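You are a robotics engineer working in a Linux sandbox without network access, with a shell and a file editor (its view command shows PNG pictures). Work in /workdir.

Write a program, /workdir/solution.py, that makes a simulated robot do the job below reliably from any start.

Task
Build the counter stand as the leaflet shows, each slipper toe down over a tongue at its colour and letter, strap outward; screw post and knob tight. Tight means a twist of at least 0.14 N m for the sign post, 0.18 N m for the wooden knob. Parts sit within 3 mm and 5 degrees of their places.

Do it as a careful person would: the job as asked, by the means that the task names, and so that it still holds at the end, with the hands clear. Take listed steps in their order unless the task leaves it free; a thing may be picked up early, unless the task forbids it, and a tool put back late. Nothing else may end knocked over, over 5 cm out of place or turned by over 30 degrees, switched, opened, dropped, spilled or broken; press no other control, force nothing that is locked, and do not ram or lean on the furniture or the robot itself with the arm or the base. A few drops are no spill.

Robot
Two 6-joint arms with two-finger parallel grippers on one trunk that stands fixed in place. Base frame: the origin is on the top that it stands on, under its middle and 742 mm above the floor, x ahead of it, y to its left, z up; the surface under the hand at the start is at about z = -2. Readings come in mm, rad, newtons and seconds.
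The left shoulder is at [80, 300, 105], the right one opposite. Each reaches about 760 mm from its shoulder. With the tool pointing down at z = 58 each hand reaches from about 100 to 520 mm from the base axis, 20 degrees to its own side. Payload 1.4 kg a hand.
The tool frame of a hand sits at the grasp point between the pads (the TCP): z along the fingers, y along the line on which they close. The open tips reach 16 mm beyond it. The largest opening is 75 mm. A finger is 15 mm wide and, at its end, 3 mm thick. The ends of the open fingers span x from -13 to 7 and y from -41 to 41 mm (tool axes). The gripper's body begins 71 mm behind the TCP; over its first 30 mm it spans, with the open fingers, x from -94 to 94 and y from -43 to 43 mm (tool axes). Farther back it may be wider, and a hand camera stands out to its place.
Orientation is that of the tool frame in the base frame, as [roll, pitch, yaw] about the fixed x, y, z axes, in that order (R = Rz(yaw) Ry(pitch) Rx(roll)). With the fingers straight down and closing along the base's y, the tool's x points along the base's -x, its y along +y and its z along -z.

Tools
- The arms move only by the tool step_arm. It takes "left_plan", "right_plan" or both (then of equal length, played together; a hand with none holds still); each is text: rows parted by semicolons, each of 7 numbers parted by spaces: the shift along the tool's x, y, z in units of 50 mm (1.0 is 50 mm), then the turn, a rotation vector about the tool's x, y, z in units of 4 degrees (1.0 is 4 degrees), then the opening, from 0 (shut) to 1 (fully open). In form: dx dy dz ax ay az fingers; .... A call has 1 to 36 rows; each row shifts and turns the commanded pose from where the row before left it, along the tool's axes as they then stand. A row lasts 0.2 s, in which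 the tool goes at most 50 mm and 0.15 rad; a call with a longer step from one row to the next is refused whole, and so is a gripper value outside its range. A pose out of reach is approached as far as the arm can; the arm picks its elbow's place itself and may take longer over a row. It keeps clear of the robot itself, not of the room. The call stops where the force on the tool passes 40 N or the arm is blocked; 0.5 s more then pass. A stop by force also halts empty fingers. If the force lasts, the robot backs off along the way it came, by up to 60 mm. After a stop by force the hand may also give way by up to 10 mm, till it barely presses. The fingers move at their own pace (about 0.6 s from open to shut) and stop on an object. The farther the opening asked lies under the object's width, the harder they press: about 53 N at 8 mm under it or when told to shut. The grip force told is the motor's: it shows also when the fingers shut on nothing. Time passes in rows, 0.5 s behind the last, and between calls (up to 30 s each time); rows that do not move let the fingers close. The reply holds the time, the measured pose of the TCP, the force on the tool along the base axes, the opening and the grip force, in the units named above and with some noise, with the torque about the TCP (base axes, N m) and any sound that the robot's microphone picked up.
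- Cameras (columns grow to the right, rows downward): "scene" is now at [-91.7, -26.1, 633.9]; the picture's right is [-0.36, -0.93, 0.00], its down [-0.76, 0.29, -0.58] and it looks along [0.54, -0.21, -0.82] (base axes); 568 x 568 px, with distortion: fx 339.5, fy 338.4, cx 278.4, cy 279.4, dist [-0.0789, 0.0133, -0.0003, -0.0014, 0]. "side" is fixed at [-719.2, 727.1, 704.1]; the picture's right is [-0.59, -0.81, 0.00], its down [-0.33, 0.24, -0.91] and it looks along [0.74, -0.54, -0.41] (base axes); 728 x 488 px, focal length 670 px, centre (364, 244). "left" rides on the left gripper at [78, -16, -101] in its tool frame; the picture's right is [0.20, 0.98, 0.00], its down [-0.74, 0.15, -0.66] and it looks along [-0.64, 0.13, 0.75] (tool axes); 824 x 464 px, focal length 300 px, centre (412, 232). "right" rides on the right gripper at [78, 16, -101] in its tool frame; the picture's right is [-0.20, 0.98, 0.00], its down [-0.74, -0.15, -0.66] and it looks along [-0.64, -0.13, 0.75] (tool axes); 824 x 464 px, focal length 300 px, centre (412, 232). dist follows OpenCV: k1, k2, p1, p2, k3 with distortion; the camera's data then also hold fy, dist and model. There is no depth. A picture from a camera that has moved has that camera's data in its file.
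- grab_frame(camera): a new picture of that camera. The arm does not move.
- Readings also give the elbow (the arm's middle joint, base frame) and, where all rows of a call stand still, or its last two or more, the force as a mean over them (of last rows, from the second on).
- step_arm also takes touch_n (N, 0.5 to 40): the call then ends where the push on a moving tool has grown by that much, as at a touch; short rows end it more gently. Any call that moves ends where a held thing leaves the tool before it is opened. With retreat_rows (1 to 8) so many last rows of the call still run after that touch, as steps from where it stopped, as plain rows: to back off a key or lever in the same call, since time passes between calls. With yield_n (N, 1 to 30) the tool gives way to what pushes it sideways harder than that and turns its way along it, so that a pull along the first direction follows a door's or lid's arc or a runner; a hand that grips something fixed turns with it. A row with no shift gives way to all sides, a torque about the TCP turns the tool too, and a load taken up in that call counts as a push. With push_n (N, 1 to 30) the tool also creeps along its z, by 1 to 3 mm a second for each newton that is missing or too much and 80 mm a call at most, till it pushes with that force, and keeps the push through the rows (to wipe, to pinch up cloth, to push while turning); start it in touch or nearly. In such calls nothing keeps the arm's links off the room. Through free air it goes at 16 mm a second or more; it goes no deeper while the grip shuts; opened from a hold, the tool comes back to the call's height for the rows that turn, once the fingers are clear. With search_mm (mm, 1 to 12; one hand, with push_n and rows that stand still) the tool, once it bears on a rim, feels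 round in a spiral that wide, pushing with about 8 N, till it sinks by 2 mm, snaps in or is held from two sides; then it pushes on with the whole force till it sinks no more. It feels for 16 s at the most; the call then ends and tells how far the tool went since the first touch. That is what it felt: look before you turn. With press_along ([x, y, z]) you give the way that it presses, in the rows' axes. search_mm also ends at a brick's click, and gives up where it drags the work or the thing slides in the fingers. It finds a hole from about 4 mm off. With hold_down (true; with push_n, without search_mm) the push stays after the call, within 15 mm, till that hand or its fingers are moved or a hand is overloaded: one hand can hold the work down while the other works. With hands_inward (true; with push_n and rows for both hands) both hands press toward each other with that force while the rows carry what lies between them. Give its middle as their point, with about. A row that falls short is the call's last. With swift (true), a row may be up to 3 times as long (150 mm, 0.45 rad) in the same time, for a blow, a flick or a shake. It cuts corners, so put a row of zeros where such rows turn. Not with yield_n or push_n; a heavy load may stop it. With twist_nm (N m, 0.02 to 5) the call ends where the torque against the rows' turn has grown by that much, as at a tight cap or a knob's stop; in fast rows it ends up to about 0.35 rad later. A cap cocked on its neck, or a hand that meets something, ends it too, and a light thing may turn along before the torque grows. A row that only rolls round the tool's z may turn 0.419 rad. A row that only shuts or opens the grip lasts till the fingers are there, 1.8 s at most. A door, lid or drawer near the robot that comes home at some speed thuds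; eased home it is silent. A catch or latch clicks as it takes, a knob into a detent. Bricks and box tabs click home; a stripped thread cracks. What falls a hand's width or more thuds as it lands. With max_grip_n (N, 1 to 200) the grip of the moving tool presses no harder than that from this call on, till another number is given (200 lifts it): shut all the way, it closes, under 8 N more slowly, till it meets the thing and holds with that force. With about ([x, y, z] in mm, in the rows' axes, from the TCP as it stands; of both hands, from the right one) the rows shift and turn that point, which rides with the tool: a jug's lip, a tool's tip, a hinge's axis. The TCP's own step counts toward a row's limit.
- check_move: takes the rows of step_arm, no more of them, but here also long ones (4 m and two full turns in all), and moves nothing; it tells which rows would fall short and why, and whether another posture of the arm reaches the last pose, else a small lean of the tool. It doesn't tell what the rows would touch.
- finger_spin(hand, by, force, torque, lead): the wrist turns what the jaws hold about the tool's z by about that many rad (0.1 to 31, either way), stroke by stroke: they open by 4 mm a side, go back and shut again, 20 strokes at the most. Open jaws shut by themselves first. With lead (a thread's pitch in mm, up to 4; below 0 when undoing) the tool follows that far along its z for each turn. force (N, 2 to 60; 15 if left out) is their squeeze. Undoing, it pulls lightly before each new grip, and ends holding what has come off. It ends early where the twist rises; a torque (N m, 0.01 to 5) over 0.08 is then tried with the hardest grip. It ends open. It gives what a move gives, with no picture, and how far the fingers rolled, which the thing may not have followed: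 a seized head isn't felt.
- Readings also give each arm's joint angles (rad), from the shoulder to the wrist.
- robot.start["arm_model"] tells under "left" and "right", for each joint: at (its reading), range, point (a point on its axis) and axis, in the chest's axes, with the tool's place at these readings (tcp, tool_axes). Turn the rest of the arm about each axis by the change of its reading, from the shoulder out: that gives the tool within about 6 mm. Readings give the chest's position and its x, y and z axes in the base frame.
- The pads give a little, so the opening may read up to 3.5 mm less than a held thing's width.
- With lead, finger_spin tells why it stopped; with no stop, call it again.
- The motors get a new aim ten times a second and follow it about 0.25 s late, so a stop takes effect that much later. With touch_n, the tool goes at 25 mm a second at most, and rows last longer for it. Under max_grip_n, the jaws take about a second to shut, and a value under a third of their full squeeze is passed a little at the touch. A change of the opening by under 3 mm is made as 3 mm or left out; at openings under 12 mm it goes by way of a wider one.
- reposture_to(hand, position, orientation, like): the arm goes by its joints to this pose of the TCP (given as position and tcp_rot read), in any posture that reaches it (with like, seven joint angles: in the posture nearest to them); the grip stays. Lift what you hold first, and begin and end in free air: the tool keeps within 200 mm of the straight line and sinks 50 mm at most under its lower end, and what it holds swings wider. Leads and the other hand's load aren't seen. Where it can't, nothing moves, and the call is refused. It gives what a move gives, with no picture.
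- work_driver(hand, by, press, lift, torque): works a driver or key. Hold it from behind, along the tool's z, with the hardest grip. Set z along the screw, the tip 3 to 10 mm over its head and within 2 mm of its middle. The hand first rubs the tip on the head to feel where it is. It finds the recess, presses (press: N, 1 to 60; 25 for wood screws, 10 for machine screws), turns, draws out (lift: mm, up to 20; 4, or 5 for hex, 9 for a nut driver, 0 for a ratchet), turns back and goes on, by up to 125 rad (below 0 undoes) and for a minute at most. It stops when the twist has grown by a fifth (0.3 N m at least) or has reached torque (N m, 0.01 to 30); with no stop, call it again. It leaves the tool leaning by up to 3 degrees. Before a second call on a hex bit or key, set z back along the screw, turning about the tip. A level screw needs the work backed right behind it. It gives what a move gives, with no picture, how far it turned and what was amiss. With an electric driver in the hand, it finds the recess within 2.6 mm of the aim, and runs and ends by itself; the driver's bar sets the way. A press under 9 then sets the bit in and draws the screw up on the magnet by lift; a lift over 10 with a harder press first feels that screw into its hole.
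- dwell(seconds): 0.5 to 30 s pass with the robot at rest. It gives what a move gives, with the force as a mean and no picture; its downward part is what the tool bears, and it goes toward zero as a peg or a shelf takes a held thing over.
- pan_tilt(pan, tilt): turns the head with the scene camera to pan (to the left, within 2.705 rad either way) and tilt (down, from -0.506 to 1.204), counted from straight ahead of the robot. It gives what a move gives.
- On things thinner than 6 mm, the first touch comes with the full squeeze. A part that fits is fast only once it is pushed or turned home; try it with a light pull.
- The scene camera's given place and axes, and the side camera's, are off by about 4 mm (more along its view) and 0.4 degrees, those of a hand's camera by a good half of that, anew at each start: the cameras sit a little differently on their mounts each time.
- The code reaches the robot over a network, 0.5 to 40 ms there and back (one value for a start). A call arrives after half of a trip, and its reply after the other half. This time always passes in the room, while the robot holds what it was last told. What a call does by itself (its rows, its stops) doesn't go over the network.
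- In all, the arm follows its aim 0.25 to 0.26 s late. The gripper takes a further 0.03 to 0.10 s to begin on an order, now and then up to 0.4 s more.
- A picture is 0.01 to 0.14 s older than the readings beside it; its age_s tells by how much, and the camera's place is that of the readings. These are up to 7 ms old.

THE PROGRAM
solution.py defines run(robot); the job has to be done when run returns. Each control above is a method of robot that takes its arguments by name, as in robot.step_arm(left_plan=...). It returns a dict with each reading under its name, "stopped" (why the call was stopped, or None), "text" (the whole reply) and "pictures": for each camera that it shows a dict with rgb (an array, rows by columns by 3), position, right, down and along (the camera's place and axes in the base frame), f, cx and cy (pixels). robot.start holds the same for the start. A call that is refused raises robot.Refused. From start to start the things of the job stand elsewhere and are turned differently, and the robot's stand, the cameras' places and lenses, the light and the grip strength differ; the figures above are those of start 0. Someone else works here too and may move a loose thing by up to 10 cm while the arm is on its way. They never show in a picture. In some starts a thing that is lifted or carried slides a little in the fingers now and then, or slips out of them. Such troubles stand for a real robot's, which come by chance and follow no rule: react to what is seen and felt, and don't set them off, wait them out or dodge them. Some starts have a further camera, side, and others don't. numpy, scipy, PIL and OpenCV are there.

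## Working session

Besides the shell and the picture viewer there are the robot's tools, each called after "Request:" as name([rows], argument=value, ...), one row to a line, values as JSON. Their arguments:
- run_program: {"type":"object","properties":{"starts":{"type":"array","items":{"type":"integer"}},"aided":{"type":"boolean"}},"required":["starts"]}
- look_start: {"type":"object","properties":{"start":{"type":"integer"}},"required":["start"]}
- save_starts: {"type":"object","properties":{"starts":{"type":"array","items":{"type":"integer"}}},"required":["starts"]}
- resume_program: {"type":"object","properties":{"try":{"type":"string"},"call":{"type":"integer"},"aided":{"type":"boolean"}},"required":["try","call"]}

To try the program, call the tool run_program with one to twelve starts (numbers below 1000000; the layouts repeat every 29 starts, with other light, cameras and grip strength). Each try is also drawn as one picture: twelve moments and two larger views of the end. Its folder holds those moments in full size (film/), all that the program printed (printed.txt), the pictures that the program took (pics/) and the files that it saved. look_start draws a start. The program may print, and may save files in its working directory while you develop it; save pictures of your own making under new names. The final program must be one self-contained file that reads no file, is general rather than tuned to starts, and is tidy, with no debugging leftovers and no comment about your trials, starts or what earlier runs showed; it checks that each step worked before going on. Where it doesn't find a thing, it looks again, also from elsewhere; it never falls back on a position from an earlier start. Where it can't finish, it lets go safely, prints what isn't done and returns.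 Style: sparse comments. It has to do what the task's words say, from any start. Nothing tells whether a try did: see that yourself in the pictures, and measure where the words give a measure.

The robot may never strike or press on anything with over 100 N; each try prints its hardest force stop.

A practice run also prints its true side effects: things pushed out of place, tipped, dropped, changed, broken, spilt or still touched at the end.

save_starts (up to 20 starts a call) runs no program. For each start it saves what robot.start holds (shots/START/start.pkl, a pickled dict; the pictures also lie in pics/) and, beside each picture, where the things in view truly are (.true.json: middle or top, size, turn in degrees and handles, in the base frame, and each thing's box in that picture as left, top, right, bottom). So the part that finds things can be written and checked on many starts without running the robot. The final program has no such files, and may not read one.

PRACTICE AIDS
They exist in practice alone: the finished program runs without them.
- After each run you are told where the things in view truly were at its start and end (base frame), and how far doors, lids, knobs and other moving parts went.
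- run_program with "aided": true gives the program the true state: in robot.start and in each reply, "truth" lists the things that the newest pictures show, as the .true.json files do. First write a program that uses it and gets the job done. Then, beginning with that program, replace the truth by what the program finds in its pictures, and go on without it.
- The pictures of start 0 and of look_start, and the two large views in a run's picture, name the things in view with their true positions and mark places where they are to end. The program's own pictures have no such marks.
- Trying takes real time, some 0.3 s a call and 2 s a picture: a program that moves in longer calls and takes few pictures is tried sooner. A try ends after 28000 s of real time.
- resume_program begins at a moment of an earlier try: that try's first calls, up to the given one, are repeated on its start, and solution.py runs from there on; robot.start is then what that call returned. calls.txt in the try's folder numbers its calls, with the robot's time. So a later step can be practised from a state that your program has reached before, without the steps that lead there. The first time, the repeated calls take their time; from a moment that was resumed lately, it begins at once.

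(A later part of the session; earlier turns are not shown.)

```bash
cd /workdir/dev; cat arm.py
```

```text
# The arms: self-calibration on the base's labels, motion with the joints' friction allowed for, and looking.

class Trouble(Exception):
    pass


def note(*what):  # DEV
    pass  # DEV


def gravity_torque(chain, q):
    Rs, ps = chain.frames(q)
    roots = [chain.foot] + ps[:5]
    masses = [(1, 1.47, [0, 0, -132]), (2, 0.98, [-125, 0, -6]), (3, 0.47, [-20, 0, 55]), (4, 0.4, [35, 0, 0]),
              (5, 0.7, [-86, 0, 41])]
    torque = np.zeros(np.shape(q))
    for k, mass, where in masses:
        p = ps[k] + Rs[k] @ np.array(where, float)
        for j in range(1, k + 1):
            d, a = p - roots[j], Rs[j][..., AXIS[j]]
            torque[..., j] += mass * 9.81e-3 * (d[..., 0] * a[..., 1] - d[..., 1] * a[..., 0])
    return torque


class Calibration:
    """Kalman filter over each arm's joint offsets, passing errors, camera mount, sag and stance, the base's pose, and
    the errors in the poses of the part in the hand and of one part at rest."""

    ARM = np.r_[0.015, 0.015, 0.02, 0.05, 0.04, 0.04, 8e-4, 1e-3, 1e-3, 1.2e-3, 1.5e-3, 1.5e-3, [0.1] * 3,
                1.6, 1.6, 3, [0.003] * 3, 0, 4e-4, 8e-4, 1.5e-3, 0, 0, 2, 2, 1.5, 0.007, 0.016, 0]
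    OFFSET, PASSING, SHIFT, MOUNT, SAG, STANCE = map(slice, (0, 6, 12, 15, 21, 27), (6, 12, 15, 21, 27, 33))
    BASE, HELD, RESTING = slice(66, 70), slice(70, 76), slice(76, 82)

    def __init__(self):
        self.x, self.spread = np.zeros(82), np.r_[self.ARM, self.ARM, np.zeros(16)]
        self.P = np.diag(self.spread ** 2)

    def part(self, arm, which, x=None):
        return (self.x if x is None else x)[arm.slot:][which]

    def base(self, x=None):
        x = (self.x if x is None else x)[self.BASE]
        return pose(rz(x[3]), x[:3])

    def reset(self, slot, cover, value=0):
        self.P[slot], self.P[:, slot] = 0, 0
        self.x[slot], self.P[slot, slot] = value, cover

    def set_base(self, T, spread):
        self.reset(self.BASE, np.diag(np.square(spread)), [*T[:3, 3], heading(T[:3, 0])])

    def moved(self, arm, amount):
        i, keep = arm.slot + np.r_[self.PASSING, self.SHIFT], np.exp(-amount / 0.5 - np.repeat([0.1, 0], [6, 3]))
        self.x[i] *= keep
        self.P[i] *= keep[:, None]
        self.P[:, i] *= keep
        self.P[i, i] += (1 - keep ** 2) * self.spread[i] ** 2

    def shake_base(self, far):
        self.P[self.BASE, self.BASE] += np.diag([far, far, 0, far / 130]) ** 2

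    def distrust(self, arm):
        i = arm.slot + np.r_[self.SHIFT]
        self.spread[i] = 2.0
        self.P[i, i] += 25

    def slopes(self, predict, x):
        guess = inv(predict(x))
        return np.array([untwist(guess @ predict(x + d)) for d in np.eye(len(x)) * 1e-5]).T / 1e-5

    def doubt(self, predict):
        J = self.slopes(predict, self.x)
        return J @ self.P @ J.T

    def update(self, predict, seen, fit, floor=0.0, gate=np.inf):
        noise = np.linalg.inv(fit.info + np.diag([1e-3] * 3 + [3.0] * 3))
        x, further, noise = self.x, noise @ fit.pull, noise + floor
        for _ in range(2):
            J = self.slopes(predict, x)
            miss = untwist(inv(predict(x)) @ seen) + further + J @ (x - self.x)
            S = np.linalg.inv(J @ self.P @ J.T + noise)
            K = self.P @ J.T @ S
            x = self.x + K @ miss
        self.surprise = miss @ S @ miss
        if self.surprise > gate:
            return False
        A = np.eye(len(x)) - K @ J
        self.x, self.P = x, A @ self.P @ A.T + K @ noise @ K.T
        return True


class Drive:
    """Learns how far each joint stays off its aim: friction, which grows with the load, and a bias."""

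    def __init__(self):
        self.x = np.array([[3.6, 4, 0.5, 7, 7.5, 6.8], [0, 1.05, 1.65, 2, 4, 0], [0] * 6, [0] * 6]).T * 1e-3
        spread = np.array([[1, 1.5, 1, 2, 1.5, 1.5], [0, 0.2, 0.3, 1, 2, 0], [0, 0.5, 0.9, 2, 2, 0], [1, 1.5, 1.5, 2, 1, 1]])
        self.P = np.array([np.diag(np.square(s * 1e-3)) for s in spread.T])

    def lag(self, load):
        return self.x[:, 0] + self.x[:, 1] * np.abs(load)

    def bias(self, load):
        return self.x[:, 2] * load + self.x[:, 3]

    def learn(self, way, load, off):
        for j in np.flatnonzero(way):
            h, P = np.array([-way[j], -way[j] * abs(load[j]), load[j], 1]), self.P[j]
            P[3, 3] += 0.0004 ** 2
            gain = P @ h / (h @ P @ h + 0.003 ** 2)
            self.x[j] += gain * np.clip(off[j] - h @ self.x[j], -0.01, 0.01)
            P -= np.outer(gain, h @ P)


class Arm:
    SAG = np.array([0, 0.6, 0.5, 5.7, 3.0, 0]) * 1e-3
    PLAY = np.array([2.5, 0.6, 0.4, 0.4, 0.8, 0.6]) * 1e-3
    STIFFNESS = np.array([80, 80, 80, 10, 10, 10]) * 1e3

    def __init__(self, rig, name):
        self.rig, self.name, self.chain, self.motors = rig, name, Chain(name), Chain(name)
        self.slot, self.drive = 0 if name == "left" else len(Calibration.ARM), Drive()
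        self.slack, self.held, self.cast, self.opening = np.zeros(6), None, None, 75.0
        self.read(rig.robot.start)
        self.aim, self.last = self.reading.copy(), self.reading.copy()
        self.blank = View(rig.robot.start["pictures"][name])
        self.told_mount = inv(self.motors.fk(self.reading)) @ self.blank.told
        self.set_limits()

    def read(self, reply):
        T = pose(Rot.from_euler("xyz", reply[self.name + "_tcp_rot"]).as_matrix(), reply[self.name + "_position"])
        s = self.motors.side
        q = (np.delete(reply[self.name + "_joint angles"], 2) - [0, 0, 0, 0, np.pi / 2, 0]) * [s, 1, 1, 1, -s, s]
        F, w = self.motors.fk(q), np.array([0.01, 0.01, 0.01, 1.5, 1.5, 1.5])
        J, miss = self.motors.jac(q) * w[:, None], np.r_[T[:3, 3] - F[:3, 3], rotvec(T[:3, :3] @ F[:3, :3].T)] * w
        self.reading = q + np.linalg.solve(J.T @ J + np.eye(6), J.T @ miss)
        self.load = gravity_torque(self.motors, self.reading)
        self.gap, self.squeeze = reply[self.name + "_finger_gap"], reply[self.name + "_finger_force"]
        self.force, self.torque = (np.array(reply[self.name + k]) for k in ("_contact_force", "_torque"))

    def set_limits(self):
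        offset = self.rig.cal.part(self, Calibration.OFFSET)
        self.chain.lo = self.motors.lo + np.maximum(offset, -0.02) + [0.02, 0.02, 0.2, 0.02, 0.02, 0.02]
        self.chain.hi = self.motors.hi + np.minimum(offset, 0.02) - 0.02

    def error(self, q, x=None, load=None):
        cal = self.rig.cal
        offset, passing, sag = (cal.part(self, which, x) for which in (cal.OFFSET, cal.PASSING, cal.SAG))
        load = gravity_torque(self.motors, q) if load is None else load
        return offset + passing + (self.SAG + sag) * load + np.tanh(load / 0.05) * [0, 0, 0, 0, 0.0015, 0]

    def mount(self, x=None):
        return self.told_mount @ twist(self.rig.cal.part(self, Calibration.MOUNT, x))

    def stance(self, x=None):
        cal = self.rig.cal
        return shifted(twist(cal.part(self, cal.STANCE, x)), self.chain.foot + cal.part(self, cal.SHIFT, x))

    @property
    def q(self):
        return self.reading + self.slack + self.error(self.reading, None, self.load)

    def tool(self, x=None):
        T = self.motors.fk(self.reading + self.slack + self.error(self.reading, x, self.load))
        return self.stance(x) @ shifted(T, -self.chain.foot)

    T = property(tool)

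    def camera(self, x=None):
        return self.tool(x) @ self.mount(x)

    @property
    def other(self):
        return self.rig.arms[self.name == "left"]

    def body(self):
        hand = hand_balls(self.gap)
        return np.vstack([hand, self.held.balls(self.held.grip)]) if self.held else hand

    def balls(self, q=None):
        P, r = arm_balls(self.chain, self.q if q is None else q, self.body())
        return P.reshape(-1, 3), np.resize(wary(r), P.size // 3)

    def space(self, hand=None, ignore=(), alone=False):
        solids = [s for name, group in self.rig.solids().items() if name not in ignore for s in group]
        return Space(self.chain, self.body() if hand is None else hand, solids, None if alone else self.other.balls(),
                     self.rig.floor)

    def rows(self, aims):
        Ts = self.motors.fk(np.vstack([self.aim, aims]))
        rows = [np.r_[untwist(inv(a) @ b) / [50, 50, 50, 4 * DEG, 4 * DEG, 4 * DEG], self.opening / 75]
                for a, b in zip(Ts, Ts[1:])]
        return {self.name + "_plan": ";".join(" ".join("%.6f" % v for v in row) for row in rows)}

    def allowed(self, aims):
        aims = np.clip(aims, self.motors.lo, self.motors.hi)[::-1][::len(aims) // 36 + 1][::-1]
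        return "short by" not in self.rig.robot.check_move(**self.rows(aims))["text"]

    def send(self, aims, rest=1, **options):
        """Play motor aims as rows; tells why the arm stopped, if it did."""
        aims = np.clip(np.reshape(aims, (-1, 6)), self.motors.lo, self.motors.hi)
        steps = [self.aim]
        for aim in aims:
            steps += self.split(steps[-1], aim)
        steps = steps[1:] + steps[-1:] * rest
        for i in range(0, len(steps), 36):
            part = np.array(steps[i:i + 36])
            reply = self.rig.call("step_arm", **self.rows(part), **options)
            stop = reply["stopped"] or ("out of reach" if "out of reach" in reply["text"] else None)
            self.aim = part[-1]
            if "commanded pose is now the measured" in reply["text"]:
                self.aim = self.reading.copy()
            elif stop:
                self.anchor()
            self.track(part[:0] if stop else part)
            if stop:
                note(self.name, stop)
                if self.held and "left the tool" in stop:
                    self.lose()
                return stop
        return None

    def let_go(self):
        thing, self.held = self.held, None
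        thing.T, thing.hand = thing.place, None
        thing.squash(np.eye(4), 1)
        return thing

    def lose(self):
        thing = self.let_go()
        thing.lost = True
        raise Trouble("the %s slipped out of the fingers" % thing.name)

    def split(self, a, b):
        far, turn = apart(*self.motors.fk(np.array([a, b])))
        return [b] if far < 49 and turn < 0.147 else self.split(a, (a + b) / 2) + self.split((a + b) / 2, b)

    def anchor(self):
        """Command the pose where the arm stands, since rows count from the commanded pose."""
        self.aim = np.clip(self.reading, self.motors.lo, self.motors.hi)
        T = self.motors.fk(self.aim)
        try:
            self.rig.call("reposture_to", hand=self.name, position=T[:3, 3].tolist(),
                          orientation=Rot.from_matrix(T[:3, :3]).as_euler("xyz").tolist(),
                          like=list(self.rig.reply[self.name + "_joint angles"]))
        except self.rig.robot.Refused as refusal:
            note("anchor refused", refusal)

    def yields(self, q, force, point):
        """How far the joints give under a force at a point of the tool."""
        return self.motors.jac(q).T @ np.r_[force, cross(self.motors.fk(q)[:3, :3] @ point, force)] / self.STIFFNESS

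    def droop(self, q):
        return self.yields(q, -self.held.weight * UP, at(self.held.grip, self.held.middle)) if self.held else np.zeros(6)

    def track(self, aims):
        amount, lag, bias = 0, 1.4 * self.drive.lag(self.load), self.drive.bias(self.load) + self.droop(self.reading)
        self.way = np.zeros(6)
        for aim in [*aims, None]:
            now = self.reading
            if aim is not None:
                aim = aim + bias
                now = np.clip(self.last, aim - lag, aim + lag)
                self.way = np.sign(aim - now) * (np.abs(aim - now) > 0.9 * lag)
            self.slack = np.clip(self.slack - (now - self.last), -self.PLAY, self.PLAY)
            amount += np.linalg.norm(now - self.last)
            self.last = now
        self.rig.cal.moved(self, amount)
        self.chain.stance = self.stance()

    def learn(self):
        """After a free move; a great miss means that the robot cut the rows short."""
        off, lag = self.reading - self.aim - self.droop(self.reading), 1.5 * self.drive.lag(self.load) + 0.003
        excess = off - np.clip(off, self.drive.bias(self.load) - lag, self.drive.bias(self.load) + lag)
        far, turn = apart(*self.motors.fk(np.array([self.reading, self.reading - excess])))
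        if far > 4 or turn > 0.02:
            note("DESYNC", self.name, off * 1000, far, turn)
            self.anchor()
        elif np.abs(excess).max() < 0.008:
            self.drive.learn(self.way, self.load, off)

    def aims_for(self, qs):
        """Motor aims that lead each joint by its friction, so that the links pass through qs."""
        qs = np.array(qs)
        before, loads = np.vstack([self.q, qs[:-1]]), gravity_torque(self.motors, qs)
        lags, biases = self.drive.lag(loads), self.drive.bias(loads) + [self.droop(q) for q in qs]
        lead, slack, aims = np.clip((self.aim + biases[0] - self.reading) / lags[0], -1, 1), self.slack, []
        for q, step, lag in zip(qs - self.error(qs, None, loads) - biases, qs - before, lags):
            share = np.clip(np.abs(step) / 0.0015, 0, 1)
            lead = lead + share * (np.sign(step) - lead)
            slack = slack + share * (-np.sign(step) * self.PLAY - slack)
            aims.append(q - slack + lead * lag)
        return np.array(aims)

    def follow(self, way):
        qs, pace = [], 34 if self.held else 44
        for a, b in zip(way, way[1:]):
            Ts = self.chain.fk(np.linspace(a, b, 7))
            length = 6 * max(max(d, t * 320) for d, t in map(apart, Ts, Ts[1:]))
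            qs += [a + (b - a) * s for s in eased(max(length, travel(a, b) / 2), pace)]
        aims = self.aims_for(qs)
        if not self.allowed(aims):
            return False
        if self.send(aims):
            raise Trouble("the %s arm was stopped on its way" % self.name)
        self.learn()
        return True

    def goto(self, q):
        space = self.space()
        for margin, rounds in ((24, 100), (14, 200), (7, 400)):
            way = space.path(self.q, q, margin, rounds)
            if way and self.follow(way):
                return
        raise Trouble("no clear way for the %s arm" % self.name)

    def through(self, Ts, forces=(), point=(0, 0, 0), trim=0, **options):
        """Pass through the poses, bearing with the forces at a point of the tool."""
        qs, room = self.chain.ik(np.array(Ts))
        if room.min() < -0.03:
            raise Trouble("out of the %s arm's reach" % self.name)
        aims = self.aims_for(qs) + trim
        for aim, q, force in zip(aims, qs, forces):
            aim += self.yields(q, force, point)
        return self.send(aims, **options)

    def line(self, T, pace=15.0):
        return self.trace([T], pace)

    def trace(self, Ts, pace, forces=None, point=(0, 0, 0), trim=0):
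        Ts, forces = [self.T, *Ts], np.vstack([0 * UP, np.zeros((len(Ts), 3)) if forces is None else forces])
        ramps = np.linalg.norm(np.diff(forces, axis=0) * [4, 4, 1], axis=1)
        marks = np.cumsum([0] + [max(far, turn * 200, ramp, 1e-3) for (far, turn), ramp in zip(map(apart, Ts, Ts[1:]), ramps)])
        where = np.interp(eased(marks[-1], pace) * marks[-1], marks, np.arange(len(Ts))) - 1e-9
        forces = np.array([np.interp(where, np.arange(len(Ts)), f) for f in forces.T]).T
        return self.through([blend(Ts[int(s)], Ts[int(s) + 1], s % 1) for s in where], forces, point, trim)

    def settle(self, T, within, point, tries):
        """Come down to T again and again, allowing for the miss of the time before; gives that allowance."""
        goal, start = self.chain.ik(np.array([T, shifted(T, 4 * UP)]))[0]
        way, load = np.where(goal > start, 1, -1), gravity_torque(self.motors, goal)
        lag = self.drive.lag(load)
        lead = plain = way * (lag + self.PLAY) - self.error(goal) - self.drive.bias(load) - self.droop(goal)
        for k in range(tries):
            wound = start + lead - way * (2.8 * lag + 2 * self.PLAY)
            first = start + lead - way * 0.5 * lag
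            self.send([wound, wound, *(first + (goal + lead - first) * s for s in (0, 0.4, 0.7, 0.9, 1))])
            miss = at(self.T, point) - at(T, point)
            note("   settle", way, (goal - self.q) * 1000, (self.aim - self.reading) * 1000, miss)
            if np.linalg.norm(miss * [1, 1, 0.5]) < within:
                break
            lead = lead + (goal - self.q) * (1 if k == 0 else 0.6)
        return lead - plain

    def jaws(self, gap, rest=2, **options):
        self.opening = float(np.clip(gap, 0, 75))
        return self.send([], rest, **options)

    def grip(self, force, rows=3):
        """Soft things give as the fingers meet them, which may end the call early."""
        return self.jaws(0, rows, max_grip_n=force) and self.jaws(0, rows, max_grip_n=force)

    def look(self):
        pic = self.rig.robot.grab_frame(camera=self.name)["pictures"][self.name]
        view = View(pic, self.cast)
        for hull in hand_hulls(self.chain.side, self.gap):
            view.hide(at(inv(self.mount()), hull))
        view.T, view.arm = self.camera(), self
        view.balls = arm_balls(self.other.chain, self.other.q, hand_balls(self.other.gap))
        self.rig.record(view, pic, self)  # DEV
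        return view

    def fit_mount(self):
        view = self.look()
        view.hidden[:], view.T = False, np.eye(4)
        fit = Fit(finger_outline(self.chain.side, self.gap), view, inv(self.mount()), variance([3, 3, 3, 0.3, 0.3, 0.3]), 16)
        note(self.name, "mount", fit.share, fit.x)
        return fit.share > 0.6 and self.rig.cal.update(lambda x: inv(self.mount(x)), fit.T, fit)

    def viewpoints(self, points, near, far, low=40, high=90, toward=None, count=6000):
        """Postures from which all the points show in the hand's picture."""
        rng, middle = self.rig.rng, np.mean(points, 0)
        turn = rng.uniform(-np.pi, np.pi, count) if toward is None else toward[0] + toward[1] * rng.uniform(-1, 1, count)
        R = spin(2, turn) @ spin(1, (90 + rng.uniform(low, high, count)) * DEG) @ spin(2, rng.uniform(-np.pi, np.pi, count))
        C = np.tile(np.eye(4), (count, 1, 1))
        C[:, :3, 3] = middle - R[:, :, 2] * rng.uniform(near, far, (count, 1))
        C[:, :3, :3] = R @ spin(1, rng.uniform(-0.5, 0.5, count)) @ spin(0, rng.uniform(-0.5, -0.1, count))
        q, room = self.chain.ik(C @ inv(self.mount()))
        q, C = q[room > 0.05], C[room > 0.05]
        ok = self.frames(points, C)
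        return q[ok], C[ok]

    def frames(self, points, C=None):
        C = self.camera() if C is None else C
        self.blank.hidden[:] = False
        for hull in hand_hulls(self.chain.side, self.gap):
            self.blank.hide(at(inv(self.mount()), hull), 8)
        P = (points - C[..., None, :3, 3]) @ C[..., :3, :3]
        return (self.blank.shows(self.blank.pixels(P), 12) & (P[..., 2] > 50)).all(-1)

    def take_best(self, q, cost, margin):
        space, order = self.space(), np.argsort(cost)[:2000]
        for i in range(0, len(order), 40):
            some = q[order[i:i + 40]]
            for goal in some[space.clearance(some) > margin][:1]:
                way = space.path(self.q, goal, min(margin, 22), 80)
                if way and self.follow(way):
                    return True
        return False

    def fold(self):
        lifted, folded = self.q, self.parked()
        lifted[1], folded[0] = -0.1, lifted[0]
        self.follow([self.q, lifted, folded, self.parked()])

    def park(self):
        if travel(self.q, self.parked()) > 30:
            self.goto(self.parked())

    def parked(self):
        return np.array([-self.chain.side * 1.2, -0.5, 1.5, 1.2, 0, 0])


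def eased(length, pace):
    """Shares of a way, in steps of at most pace, with a gentle start and end."""
    for n in range(1, 400):
        k = np.arange(n)
        speed = np.minimum(np.minimum((k + 1) / 2, ((n - k) / 4) ** 1.4), 1)
        if speed.sum() * pace >= length:
            break
    return np.cumsum(speed) / speed.sum()


class Rig:
    def __init__(self, robot):
        self.robot, self.cal, self.rng = robot, Calibration(), np.random.default_rng(1)
        self.arms = [Arm(self, "left"), Arm(self, "right")]
        self.reply, self.free_slots, self.resting, self.head = robot.start, list(range(6)), None, np.eye(4)
        self.cal.set_base(pose(p=[2000, 0, BASE_H]), [1] * 4)
        tongues = [Tongue("tongue %d" % (k + 1)) for k in range(6)]
        slippers = [Slipper("%s slipper %d" % (colour, k % 2 + 1), colour) for k, (colour, _) in enumerate(PLACES)]
        self.things = {t.name: t for t in [Rack(tongues), *tongues, *slippers, Sign(), Post(), Knob(), Leaflet()]}
        self.fixed = {"mast": [drum(pose(), 62, -20, 130), drum(pose(p=[-45, 0, 0]), 65, 130, 800)],
                      "plates": [box(pose(p=[61, y, 0]), [43, 80, 18]) for y in (-265, 265)]}

    @property
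    def floor(self):
        return self.cal.base()[2, 3] - BASE_H

    def record(self, *a):  # DEV
        pass  # DEV

    def call(self, name, **arguments):
        self.reply = getattr(self.robot, name)(**arguments)
        for arm in self.arms:
            arm.read(self.reply)
        return self.reply

    def solids(self):
        out = dict(self.fixed, base=[drum(self.cal.base(), BASE_R, -BASE_H, 0)])
        out.update({name: t.solids(t.T) for name, t in self.things.items() if t.T is not None and not t.hand})
        return out

    def visible(self, eye, P, balls, names, colour=None):
        """Which points are neither behind something else nor in front of something of the same colour."""
        D = P - eye
        ok = np.ones(len(P), bool)
        groups = [(t.name, t.colour, t.solids(t.place)) for t in self.things.values() if t.T is not None and not t.lost]
        for owner, shade, solids in groups + [("base", None, [drum(self.cal.base(), BASE_R, -BASE_H, 0)])]:
            alike = colour is not None and (shade == colour or {shade, colour} == {"wood", "orange"})
            for solid in solids * (owner not in names):
                ok &= ray_entry(solid, eye, D, 1.0 if shade else -1.0) > (9 if alike else 1)
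        C, r = balls[0] - eye, balls[1] + 1
        t = np.clip(D @ C.T / (D * D).sum(1)[:, None], 0, 1)
        return ok & ((C * C).sum(1) - 2 * t * (D @ C.T) + t * t * (D * D).sum(1)[:, None] > r * r).all(1)

    def screened(self, outline, T, view, names, colour):
        def seen(eye):
            groups = outline(eye)
            ok = self.visible(view.T[:3, 3], at(T, np.vstack([g[1] for g in groups])), view.balls, names, colour)
            parts = np.split(ok, np.cumsum([len(g[1]) for g in groups]))
            return [(g[0], *(a[k] for a in g[1:])) for g, k in zip(groups, parts) if k.any()]
        return seen

    def fit(self, thing, view, guess, prior, reach=6):
        names = [t.name for t in (thing, *thing.seats)]
        return Fit(self.screened(thing.outline, guess, view, names, thing.colour), view, guess, prior, reach)

    def loosen(self, thing, spread, pivot=np.eye(4)):
        """Take the thing's pose as unsure: about the TCP if it is held, else about pivot."""
        if thing.hand:
            self.cal.reset(self.cal.HELD, variance(spread, inv(thing.grip)))
        else:
            self.cal.reset(self.cal.RESTING, variance(spread, pivot))
            self.resting = thing

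    def update(self, view, place, fit, floor=0.0, gate=60):
        cal, before = self.cal, inv(self.cal.base())
        ok = cal.update(lambda x: inv(view.arm.camera(x)) @ place(x), inv(view.T) @ fit.T, fit, floor, gate)
        for arm in self.arms:
            arm.chain.stance = arm.stance()
            if arm.held:
                arm.held.grip = arm.held.grip @ twist(cal.x[cal.HELD])
        for thing in self.things.values():
            if thing.mounted:
                thing.T = cal.base() @ before @ thing.T
        if self.resting:
            self.resting.T = self.resting.T @ twist(cal.x[cal.RESTING])
        cal.x[cal.HELD] = cal.x[cal.RESTING] = 0
        return ok

    def sight(self, thing, view, share=0.5):
        """Correct the poses of a loosened thing and of the arms by a picture from a hand that has not moved since."""
        cal, arm = self.cal, view.arm

        def place(x):
            if thing.hand:
                return thing.hand.tool(x) @ thing.grip @ twist(x[cal.HELD])
            return (cal.base(x) @ inv(cal.base()) @ thing.T if thing.mounted else thing.T) @ twist(x[cal.RESTING])

        view.T = arm.camera()
        prior = cal.doubt(lambda x: inv(arm.camera(x)) @ place(x)) + thing.vagueness
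        trials = [view.project(at(thing.place @ twist(d), thing.cloud[:, :3])) for d in (0 * prior[0], *np.linalg.cholesky(prior).T)]
        reach = 2 + 2 * np.sqrt(np.square(trials[1:] - trials[0]).sum((0, 2)))[view.shows(trials[0])].max(initial=2)
        fit = self.fit(thing, view, thing.place, 2 * prior, min(reach, 16))
        fit.ok = fit.met > 12 and fit.share > share and self.update(view, place, fit, thing.vagueness)
        note("  sight", thing.name, arm.name, fit.ok, fit.shown, fit.share, round(reach), fit.x * [1, 1, 1, 57, 57, 57, 1], cal.surprise)
        return fit

    def sight_base(self, view, rough=False):
        guess, view.T = self.cal.base(), view.arm.camera()
        if rough:
            guess = seek_base(view, guess, 110, [0])[1] if self.free_slots else guess
            outline = self.screened(base_outline([]), self.cal.base(), view, ["base"], None)
            guess = Fit(outline, view, guess, variance([15, 15, 15, 4, 4, 4]), 12).T
        prior = variance([5, 5, 5, 1, 1, 1] if rough else [2, 2, 2, 0.3, 0.3, 0.3])
        fit = Fit(self.screened(base_outline(self.free_slots), self.cal.base(), view, ["base"], None), view, guess, prior, 4)
        floor = variance([0.08] * 3 + [0.03] * 3)
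        ok = fit.met > 25 and fit.share > 0.6 and self.update(view, self.cal.base, fit, floor, 45)
        if not ok and fit.shown > 60 and not rough:
            return self.sight_base(view, True)
        for far in (1, 30):
            if not ok and fit.met > 60 and fit.share > 0.8:
                self.cal.distrust(view.arm)
                self.cal.shake_base(far)
                ok = self.update(view, self.cal.base, fit, floor, 45)
        note("  base", view.arm.name, ok, round(fit.met), fit.share, fit.x * [1, 1, 1, 57, 57, 57, 1], getattr(self.cal, "surprise", 0))
        return ok

    def observe(self, arms, *things):
        """Look through the hands' cameras; tells for each thing whether it showed about where it was expected."""
        views = [arm.look() for arm in arms]
        for view in views:
            self.sight_base(view)
        return [any([self.sight(thing, view).ok for view in views]) for thing in things]

    def calibrate(self, arm, count=6):
        points, used = at(self.cal.base(), ring(70, 0, 6)[0]), []
        for _ in range(count + 4):
            q, C = arm.viewpoints(points, 190, 420, 25, 90, count=20000)
            away = C[:, :3, 3] - self.cal.base()[:3, 3]
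            cost = np.linalg.norm(away, axis=1) + 0.5 * np.hypot(away[:, 0], away[:, 1]) + 0.1 * travel(q, arm.q)
            if used:
                cost -= 130 * np.min([np.linalg.norm((q - u) * [1, 1.5, 1.5, 1, 1, 0.7], axis=1) for u in used], 0)
            if arm.take_best(q, cost, 45 if len(used) < 2 else 30) and self.sight_base(arm.look(), True):
                used.append(arm.q)
            if len(used) == count:
                break
        arm.set_limits()
        if len(used) < 3:
            raise Trouble("the %s hand's camera does not find the base" % arm.name)
```

```bash
cd /workdir/dev; cat parts.py; cat devtools.py ttrue.py t15.py t16.py lg.sh f4.py mkcp.py
```

```text
# The loose parts: looks, bulk, and the ways in which a hand can take them.

MAKESHIFT = 20.0  # cost of a grasp that only serves to move a thing to a better spot


def fan(point, closing, first, angles, width, cost=0.0):
    """Grasps at one point, the hand swung round the line on which it closes, with its camera on either side."""
    closing = np.array(closing, float)
    return [(pose(axes(rot(closing * a * DEG) @ first, closing * s), point), width, cost) for a in angles for s in (1, -1)]


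def above(G, width, level=0.0, up=UP):
    """The grasp drawn back till fingers that come from above keep clear of the level."""
    fingers = hand_balls(min(width + 10, 75))[len(PALM_BALLS):]
    low, back = (at(G, fingers[:, :3]) @ up - fingers[:, 3]).min(), up - (G[:3, 1] @ up) * G[:3, 1]
    return shifted(G, np.clip((level + 2 - low) / np.linalg.norm(back), 0, 18) * unit(back)) if G[:3, 2] @ up < -0.2 else G


class Thing:
    lift, weight = 16.0, 0.1
    squeeze, give = 200, 6
    swings = pad = ()
    rests = [np.eye(4)]
    seats = {}
    spread = [5, 5, 0.8, 0.1, 0.1, 5]
    play = [0.2, 0.2, 2, 0.1, 0.1, 0.1], np.eye(4)
    vagueness = variance([0.1, 0.1, 0.2, 0.1, 0.1, 0.3])

    def __init__(self, name, colour, pieces, bulk, cloud, grasps):
        self.name, self.colour, self.bulk, self.cloud = name, colour, bulk, cloud
        self.T = self.hand = self.grip = self.source = self.home = None
        self.mounted = self.lost = self.fallen = self.rough = False
        self.glimpses, self.drags = [], 0
        self.shape(pieces)
        if grasps:
            hands = np.array([np.column_stack([at(G, hand_balls(w + 18)[:, :3]), hand_balls(w, 7)[:, 3]]) for G, w, _ in grasps])
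            clear = np.min([(solid_distance(s, hands[..., :3]) - hands[..., 3]).min(1) for s in bulk], 0) > 7
            clear |= np.array([cost for _, _, cost in grasps]) >= MAKESHIFT
            self.grasps, self.widths, self.costs = (np.array(a)[clear] for a in zip(*grasps))
            self.misses = np.zeros((2, len(self.grasps)))
            traits = self.grasps[:, 2] if self.swings else self.grasps.reshape(-1, 16)
            self.kinds = np.unique(traits.round(3) + 0.0, return_index=True, return_inverse=True, axis=0)[1:]

    def shape(self, pieces):
        self.pieces = pieces
        self.points = np.vstack([P for _, P in pieces])
        self.middle = (self.points.min(0) + self.points.max(0)) / 2
        self.outline = silhouette(pieces, min(2.5, np.ptp(self.points, axis=0).max() / 30))

    def squash(self, G, share):
        pass

    def gripped(self, G, width):
        """Fingers that close askew turn a thing square to themselves; gives that move and the width between them."""
        return np.eye(4), width

    def solids(self, T):
        return [(T @ S, half, round_) for S, half, round_ in self.bulk]

    def balls(self, T):
        return np.column_stack([at(T, self.cloud[:, :3]), self.cloud[:, 3]])

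    def level_axes(self, T):
        return pose(T[:3, :3].T, self.middle)

    def rising(self):
        return self.T[:3, 2] if self.T[2, 2] > 0.99 else UP

    @property
    def place(self):
        return self.hand.T @ self.grip if self.hand else self.T


class Tongue(Thing):
    lift = 28.0
    pad = [0, 0, 95]
    spread = [2, 2, 0.8, 0.5, 0.5, 1]
    play = [0.3, 0.3, 3, 2, 1, 0.7], pose(p=[0, 0, 11])
    rests = [pose(rx(90 * DEG), 2 * UP)]

    def __init__(self, name):
        a = np.linspace(0, np.pi, 17)
        face = np.vstack([[[-18, 0], [18, 0]], np.column_stack([18 * np.cos(a), 104 + 18 * np.sin(a)])])
        P = np.array([[x, y, z] for x, z in face for y in (-2, 2)])
        swings, grasps = range(-130, 131, 10), []
        for flat, edge, cost in ((103, 93, 0), (72, 64, 0.4), (28, 24, 1)):
            grasps += fan([0, 0, flat], [0, 1, 0], -UP, swings, 4, cost) + fan([0, 0, edge], [1, 0, 0], -UP, swings, 36, cost)
        for z, up in ((z, np.array([0, s, 0.0])) for z in (28, 90) for s in (1, -1)):
            grasps += [(above(G, 36, -2, up), 36, 4) for G, _, _ in fan([0, 0, z] + 6 * up, [1, 0, 0], -up, range(-70, 71, 10), 36)]
        bulk = [box(pose(p=[0, 0, 52]), [18, 2, 52]), drum(pose(rx(90 * DEG), [0, 0, 104]), 18, -2, 2)]
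        cloud = np.vstack([balls([x, 0, 7], [x, 0, 110], 11, 8) for x in (-10, 10)])
        super().__init__(name, "wood", [("wood", P)], bulk, cloud, grasps)


class Slipper(Thing):
    """Origin under the middle of the sole, y toward the toe; the figures are those of a right foot."""

    squeeze, give, weight = 6.5, 22, 0.25
    pad = [0, -50, 9]
    rests = [np.eye(4), pose(ry(np.pi) @ rx(-19 * DEG), 44 * UP), pose(ry(np.pi) @ rx(22 * DEG), 48 * UP),
             pose(ry(90 * DEG), 31 * UP), pose(ry(-90 * DEG), 31 * UP)]
    play = [2, 2, 2, 4, 3, 4], pose(p=[0, 65, 15])
    vagueness = variance([0.3, 0.3, 0.3, 0.3, 0.5, 0.3])
    SOLE = [[-10.2, -81.6], [10.9, -81.3], [22.9, -73.2], [28.2, -58.4], [28.7, -32.1], [30.5, -12.2], [32.9, 8.1],
            [33.6, 27.6], [31.8, 51.1], [24.4, 67.6], [12.6, 78.5], [-3.9, 82.4], [-20, 77.6], [-30.1, 64.2],
            [-32.6, 46.7], [-33.1, 23.7], [-31.2, 4.3], [-28.2, -14.7], [-27.2, -36.6], [-27.2, -60.7], [-21.8, -73.6]]
    FLANK = [[4.9, 0.1, 0.2], [1.7, 3.3, 3.6], [0.9, 8.7, 8.1], [1.3, 15.9, 14.4], [2.4, 18.5, 16.6]]
    ARCHES = [[[-28.8, -5.1, 17.1], [-29, 4.6, 23.8], [-26.5, 4.4, 36.7], [-15.9, 6.8, 46.6], [0.2, 7.1, 48.5],
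               [15.5, 7.6, 45.8], [26.9, 5.1, 35.5], [30.3, 2.2, 24.8], [30, -6, 16.8]],
              [[-30.7, 14.2, 15], [-30.3, 14.5, 24.1], [-26.6, 13, 34.7], [0, 12, 40], [25.4, 13.1, 34.1],
               [31.1, 14.3, 24.4], [30.8, 14, 15]],
              [[-31.5, 40, 14.1], [-30.3, 40.2, 21.4], [-25.9, 40.5, 29.4], [-15.1, 40, 33.1], [22.2, 40.2, 28.2],
               [29.8, 40.9, 21.7], [31.1, 40.1, 14.4]],
              [[-27.2, 61.6, 14.9], [-28, 60, 20.2], [-21.4, 59.4, 26.2], [-12.4, 58.8, 28.3], [-2, 57.3, 29.4],
               [7.7, 56.1, 28.9], [18.2, 54.9, 26.4], [26.7, 54.8, 20.5], [25.6, 56.4, 15.5]]]

    def __init__(self, name, colour):
        grasps = []
        for y, width, cost in ((-58, 54, 0), (-36, 55.5, 0.1), (-16, 57, 0.3), (22, 64, 0.8), (42, 64, 1)):
            grasps += fan([0.4, y, 10], [1, 0, 0], -UP, range(0, 360, 10), width, cost)
        grasps = [(above(G, width), width, cost) for G, width, cost in grasps]
        section = np.vstack([P[np.abs(P[:, 1] - 8) < 10] for _, P in self.model(colour, "R")]) - [0, 8, 19]
        for closing in (ry(a * DEG)[:, 0] for a in range(20, 180, 20)):
            reach = section @ closing
            middle = [0, 8, 19] + closing * (reach.min() + reach.max()) / 2
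            grasps += fan(middle, closing, [0, 1, 0], [*range(-150, -20, 20), *range(30, 160, 20)], round(np.ptp(reach)), MAKESHIFT + 3)
        for a in range(-100, 101, 10):
            grasps += fan([0, -54, 9.2] - 16 * polar((90 + a) * DEG), UP, [0, 1, 0], [a], 18.4, 0.3)
        bulk = [box(pose(p=[0, -27, 9]), [28, 27, 9]), drum(pose(p=[0, -54, 0]), 27.5, 0, 18.5),
                drum(pose(p=[-1, 51, 0]), 30, 0, 17), box(pose(p=[0, 26, 12]), [32, 28, 12]),
                box(pose(rx(-21 * DEG), [0, 29, 28]), [25, 27, 11])]
        cloud = np.vstack([balls([x, -63, 9], [x, 62, 9], 17, 7) for x in (-13, 13)] + [[[0, 18, 22, 32], [0, 40, 14, 26]]])
        super().__init__(name, colour, self.model(colour, None), bulk, cloud, grasps)
        self.foot, self.rightness, self.strain = None, 0.0, np.eye(4)

    def wear(self, foot):
        self.foot = foot
        self.shape([(colour, at(self.strain, P)) for colour, P in self.model(self.colour, foot)])

    def squash(self, G, share):
        """The foam narrows as a whole along the line on which the fingers close."""
        self.strain = G @ np.diag([1, share, 1, 1]) @ inv(G)
        self.wear(self.foot)

    @classmethod
    def model(cls, colour, foot):
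        edge = smooth(cls.SOLE, True)
        t = np.roll(edge, -1, 0) - np.roll(edge, 1, 0)
        inward = t[:, ::-1] * [-1, 1] / np.linalg.norm(t, axis=1, keepdims=True)
        sole = np.vstack([np.column_stack([edge + inward * d, np.interp(edge[:, 1], [-80, 80], z)]) for d, *z in cls.FLANK])
        y = np.tile(edge[:, 1], len(cls.FLANK))
        strap = np.vstack([smooth(a, False) for a in cls.ARCHES])
        pieces = [P - [0.2, 0, 0] for P in (sole[y < -4], sole[y > -16], strap)]
        if not foot:
            pieces = [P + np.outer(np.interp(P[:, 1], [35, 60, 82], [0, 1.6, 4]), [1, 0, 0]) for P in pieces]
        return [(colour, P * [-1 if foot == "L" else 1, 1, 1]) for P in pieces]


def round_grasps(heights, swings, width, turns=24):
    return [g for z, cost in heights for a in np.arange(turns) * 2 * np.pi / turns
            for g in fan([0, 0, z], polar(a), -UP, swings, width, cost)]


class Post(Thing):
    lift, weight = 26.0, 1.0
    swings = (45, 60, 75, 90)
    rests = [pose(p=14 * UP), np.eye(4), pose(rx(90 * DEG), 12.5 * UP)]

    def __init__(self):
        pieces = [("wood", lathe([(12.5, 14), (12.5, 190)])), (None, lathe([(12.4, 0), (12.4, 13)], 12))]
        bulk = [drum(pose(), 12.5, 0, 190), drum(pose(), 4, 190, 251)]
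        cloud = np.vstack([balls([0, 0, 8], [0, 0, 184], 15, 12), balls([0, 0, 203], [0, 0, 247], 7, 5)])
        super().__init__("post", "wood", pieces, bulk, cloud, round_grasps([(174, 0), (100, 1)], self.swings, 25))


class Sign(Thing):
    weight = 0.5
    play = [0.5, 0.5, 3, 0.5, 0.5, 4], np.eye(4)
    rests = [np.eye(4), pose(rx(90 * DEG), 10 * UP), pose(ry(90 * DEG), 60 * UP)]

    def __init__(self):
        grasps = []
        for x in (-40, 0, 40):
            grasps += fan([x, 0, 34], [0, 1, 0], -UP, range(-180, 180, 10), 20, abs(x) / 200)
            grasps += fan([x, 0, 25], UP, [0, 1, 0], range(0, 360, 15), 50, 1)
            for skew in (-40, -20, 20, 40):
                grasps += fan([x, 0, 42], polar((90 + skew) * DEG), -UP, range(-70, 71, 20), 20 + abs(skew), MAKESHIFT + abs(skew) / 10)
        cloud = np.vstack([balls([-49, 0, z], [49, 0, z], 17, 6) for z in (12, 38)])
        super().__init__("sign", "pink", [("pink", corners([-60, -10, 0], [60, 10, 50]))],
                         [box(pose(p=[0, 0, 25]), [60, 10, 25])], cloud, grasps)

    def gripped(self, G, width):
        if abs(G[1, 1]) < 0.5:
            return np.eye(4), width
        return pose(rz(np.arctan(-G[0, 1] / G[1, 1])), G[:3, 3]) @ pose(p=-G[:3, 3]), 20


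class Knob(Thing):
    swings = (0.1, 15, 30, 38, 45, 52, 60, 75, 90)
    rests = [np.eye(4), pose(rx(np.pi), 28 * UP), pose(rx(75 * DEG), 10.7 * UP), pose(rx(90 * DEG), 16 * UP)]

    def __init__(self):
        head = lathe([(11, 14), (16, 18), (16, 25), (15, 27), (12.5, 28)])
        super().__init__("knob", "wood", [("wood", head), ("wood", lathe([(11, 0), (11, 15)]))], [drum(pose(), 16, 0, 28)],
                         np.array([[0, 0, 16, 20.0]]), round_grasps([(22, 0)], self.swings, 32) + round_grasps([(27, 1)], (49, 58, 64), 32))


class Rack(Thing):
    SEATS = [pose(p=[0, y, 5]) for y in range(-100, 101, 40)]

    def __init__(self, tongues):
        super().__init__("rack", "wood", [("wood", corners([-30, -120, 0], [30, 120, 22]))],
                         [box(pose(p=[0, 0, 11]), [30, 120, 11])], balls([0, -100, 11], [0, 100, 11], 30, 3), None)
        self.fill(dict(zip(tongues, self.SEATS)))

    def fill(self, seats):
        self.seats = seats
        self.shape(self.pieces[:1] + [("wood", at(T, tongue.points)) for tongue, T in seats.items()])
        self.outline = silhouette(self.pieces[:1] + [(None, at(T, corners([-19, -5, 15], [19, 5, 122]))) for T in seats.values()])


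class Leaflet(Thing):
    def __init__(self):
        board = at(LEAFLET_LEAN, corners([0, -210, 0], [1, 210, 303]))
        bulk = [box(LEAFLET_LEAN @ pose(p=[0, 0, 152]), [4, 213, 154]), box(pose(p=[100, 0, 0]), [100, 213, 4])]
        super().__init__("leaflet", "light", [("light", board)], bulk, None, None)

# ---- development only ----
import pickle, os, time, traceback
_LOG = open('log.txt', 'w'); _RIG = []
def _f(x):
    if isinstance(x, np.ndarray): return '[' + ' '.join(('%.1f' if np.abs(x).max() > 1.01 else '%.2f') % v for v in x.ravel()) + ']'
    if isinstance(x, (float, np.floating)): return '%.2f' % x
    return str(x)
def note(*a):
    if a[0] == 'TROUBLE' and _RIG: checkpoint(_RIG[0])
    _LOG.write('%6.1f ' % (_RIG[0].reply['time_s'] if _RIG else 0) + ' '.join(map(_f, a)) + '\n'); _LOG.flush()
class _Count:
    def __init__(s, r): s._r = r; s.n = 0; s.truth = r.start.get('truth'); s.start = r.start; s.Refused = r.Refused
    def __getattr__(s, k):
        f = getattr(s._r, k)
        def g(**a):
            s.n += 1
            r = f(**a)
            if r.get('truth'): s.truth = r['truth']
            for key in r:
                if key not in s.start and not any(w in key for w in ('mean force', 'joints allow', 'taken', 'truth', 'in reach')): note('   reply:', key, r[key])
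            return r
        return g
_init = Rig.__init__
def _init2(self, robot, pics=None):
    robot = _Count(robot)
    if pics: robot.start = dict(robot.start, pictures={k: dict(p, rgb=np.full(p['rgb'], 99, np.uint8)) for k, p in pics.items()})
    _init(self, robot); _RIG[:] = [self]; os.makedirs('views', exist_ok=True); self.tag = ''
Rig.__init__ = _init2
def _record(self, view, pic, arm):
    n = view.n = self.robot.n
    p = dict(pic); p['rgb'] = cv2.imencode('.jpg', p['rgb'], [cv2.IMWRITE_JPEG_QUALITY, 98, cv2.IMWRITE_JPEG_SAMPLING_FACTOR, cv2.IMWRITE_JPEG_SAMPLING_FACTOR_444])[1]
    pickle.dump(dict(pic=p, T=view.T, cam=arm.name if arm else 'scene', base=self.cal.base(), tag=self.tag, truth=self.robot.truth, cast=arm.cast if arm else None,
        arms={a.name: dict(T=a.T, q=a.q, mount=a.mount(), gap=a.gap) for a in self.arms},
        things={k: dict(T=t.T, grip=t.grip, hand=t.hand.name if t.hand else None, foot=getattr(t, 'foot', None)) for k, t in self.things.items()}), open('views/%04d.pkl' % n, 'wb'))
    note('  pic', n, arm.name if arm else 'scene', self.tag)
Rig.record = _record
def tget(n): return [t for t in _RIG[0].robot.truth if n in t['name']]
def tpose(t): return pose(rz(t['yaw'] * DEG), t['centre'])
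def safe(f):
    def g(robot):
        try: f(robot)
        except BaseException:
            t = traceback.format_exc(); note(t); print('CRASH', t[-400:])
    return g
_send = Arm.send; _SENDS = open('sends.pkl', 'wb')
def _send2(self, aims, rest=1, **o):
    a0, r0 = self.aim.copy(), self.reading.copy()
    r = _send(self, aims, rest, **o)
    pickle.dump(dict(arm=self.name, n=self.rig.robot.n, a0=a0, r0=r0, aims=np.array(aims), aim=self.aim, reading=self.reading, F=self.force, M=self.torque, o=o, stop=r, text=self.rig.reply['text'], gap=self.gap), _SENDS); _SENDS.flush()
    return r
Arm.send = _send2

def _state(o, skip): return {k: v for k, v in vars(o).items() if k not in skip}
def checkpoint(rig, label=''):
    d = dict(cal=vars(rig.cal), rig=_state(rig, ('robot', 'cal', 'arms', 'things', 'reply', 'resting', 'views')),
             arms=[dict(_state(a, ('rig', 'chain', 'motors', 'drive', 'blank', 'held')), drive=vars(a.drive)) for a in rig.arms],
             things={k: dict(_state(t, ('outline', 'hand', 'hands', 'grasps', 'widths', 'costs', 'pieces', 'points', 'bulk', 'cloud', 'kinds', 'misses')), kind=type(t).__name__, seats={o.name: T for o, T in t.seats.items()}, hand=t.hand and t.hand.name) for k, t in rig.things.items()})
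    pickle.dump(d, open('cp%d.pkl' % rig.robot.n, 'wb')); note('CHECKPOINT', rig.robot.n, label)
def restore(robot):
    import base64, zlib
    d = pickle.loads(zlib.decompress(base64.b64decode(_CP))); rig = Rig(robot, d['pics']); rig.robot.n = d['n']; rig.robot.truth = rig.robot.truth or []
    vars(rig.cal).update(d['cal']); vars(rig).update(d['rig'])
    for a, s in zip(rig.arms, d['arms']): vars(a.drive).update(s.pop('drive')); vars(a).update(s); a.set_limits(); a.chain.stance = a.stance(); note('restored', a.name, (a.reading - (a.read(robot.start) or a.reading)) * 1000)
    for k, s in d['things'].items():
        kind, hand = s.pop('kind'), s.pop('hand')
        t = rig.things[k]; seats = s.pop('seats'); s.pop('misses', 0)
        vars(t).update(s)
        if kind == 'Slipper': t.wear(t.foot)
        if kind == 'Rack': t.fill({rig.things[n]: T for n, T in seats.items()})
        if hand: t.hand = rig.arms[hand == 'right']; t.hand.held = t
    return rig
def true(rig, key=''):
    robot = rig.robot
    if not robot.start.get('truth') and not robot.truth: return
    B = rig.cal.base(); rig.call('pan_tilt', pan=heading(B[:3, 3]), tilt=.8); robot.grab_frame(camera='scene')
    if tget('base'): rig.B0 = shifted(tpose(tget('base')[0]), [0, 0, 8])
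    for t in tget(key) if hasattr(rig, 'B0') else []:
        p = at(inv(rig.B0), t['centre'])
        if np.hypot(*p[:2]) < 130:
            k = round(heading(p) / DEG / 60) % 6; p = rz(-k * 60 * DEG) @ p if np.hypot(*p[:2]) > 30 else p
            note('TRUE', t['name'], k, p, 'yaw', (t['yaw'] - heading(rig.B0[:3, 0]) / DEG + 15) % 30 - 15, 'tilt', t['tilt'])
def run(robot):
    rig = restore(robot) if '_CP' in globals() else Rig(robot)
    job = Job(rig); done = getattr(rig, 'done', 0); th = rig.things
    job.tongues, job.slippers = ({k: th[n] for k, n in d.items()} for d in getattr(rig, 'jobstate', ({}, {})))
    for i, (name, step, a) in enumerate(job.steps()):
        if i < done: continue
        rig.tag, rig.done, rig.jobstate = name, i, [{k: t.name for k, t in d.items()} for d in (job.tongues, job.slippers)]
        checkpoint(rig, '%s cpu %d' % (name, time.process_time()))
        reason = job.attempt(step, a)
        if i > 5 and i != 7: true(rig, name.split()[1] if i > 13 or i == 6 else name.split()[3])
        if reason: print('STOP', name, reason); break
    job.clear_hands(); note('END'); true(rig)
def run(robot):
    rig = Rig(robot); job = Job(rig); job.survey(); checkpoint(rig)
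    o = max((t for t in rig.things.values() if t.colour == 'purple'), key=lambda t: t.T[0, 3])
    upright = pose(axes([1, 0, 0], -UP))
    goals = [job.goal(job.stand(1, 62, 82 + e) @ upright, 114 - e, c) for e, c in ((0, 0), (30, 3))]
    if job.pick_costs(o, goals)[0].min() > 20:
        for i in range(2):
            t0 = time.process_time(); ok = job.drag(o, goals); note(ok, time.process_time() - t0); job.make_sure(o)
            note('NOW', o.T[:3, 3], heading(o.T[:3, 1]), job.pick_costs(o, goals)[0].min())
            if job.pick_costs(o, goals)[0].min() < 20: break
        job.bring(o, goals); job.put_down(o)
    else:
        for name, step in (('post', job.set_post), ('sign', job.set_sign), ('knob', job.set_knob)):
            rig.tag = name; checkpoint(rig, name); reason = job.attempt(step, ()); true(rig)
            if reason: print('STOP', name, reason); break
    job.clear_hands()
# sh lg.sh RUN [t0 t1]
for r in /workdir/runs/$1; do echo $r; awk -v a=${2:-0} -v b=${3:-99999} '$1+0>=a && $1+0<=b' $r/log.txt | grep -v " pic \| base \| sight \| settle \|restored\|reply: stopped\| watch \| seek \| lean \| foot \| mount \| leaflet \| bring " | sed "s,; the commanded pose is now the measured one,,; s,(.* hand): ,," | cut -c1-150 | grep -v "^   *File\|^      "; done
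from f2 import *
import lib
lib.note=print
for s in (5,7,10,15,19):
    rig,job,nt,val=setup(s); th=rig.things; th['post'].T=job.stand(); th['sign'].T=job.stand(z=190); o=th['knob']; out=[]
    for k in range(6): job.slippers[k].T=job.stand(k,62,82)@pose(axes([1,0,0],-UP))
    for t in list(th['rack'].seats): t.T=None
    th["rack"].fill({})
    goals=job.goals(o); v=job.values(o,goals,0); sh=o.costs>.5
    print(s,o.T[:2,3],[x[sh].min() for x in v],[np.isfinite(price(a,o,o.T@o.grasps,o.widths,o.lift)[0][sh]).sum() for a in rig.arms])
    total,ways=job.pick_costs(o,goals); k,g=np.unravel_index(total.argmin(),total.shape); arm=rig.arms[k]
    o.hand,arm.held,o.grip,o.width=arm,o,inv(o.grasps[g]),o.widths[g]
    try: job.put_down(o,goals)
    except AttributeError: pass
# python3 mkcp.py RUN N  -> cp.py
import sys,pickle,glob,zlib,base64,cv2
r=min(glob.glob(f'/workdir/runs/{sys.argv[1]}*'),key=len); n=int(sys.argv[2])
d=pickle.load(open(f'{r}/cp{n}.pkl','rb')); d['n']=n; d['pics']={}
for f in sorted(glob.glob(r+'/views/*.pkl')):
    v=pickle.load(open(f,'rb'))
    if v['cam'] not in d['pics']: d['pics'][v['cam']]=dict(v['pic'],rgb=cv2.imdecode(v['pic']['rgb'],1).shape)
    if {'left','right'}<=set(d['pics']): break
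open('/workdir/dev/cp.py','w').write('_CP = %r\n'%base64.b64encode(zlib.compress(pickle.dumps(d))))
```

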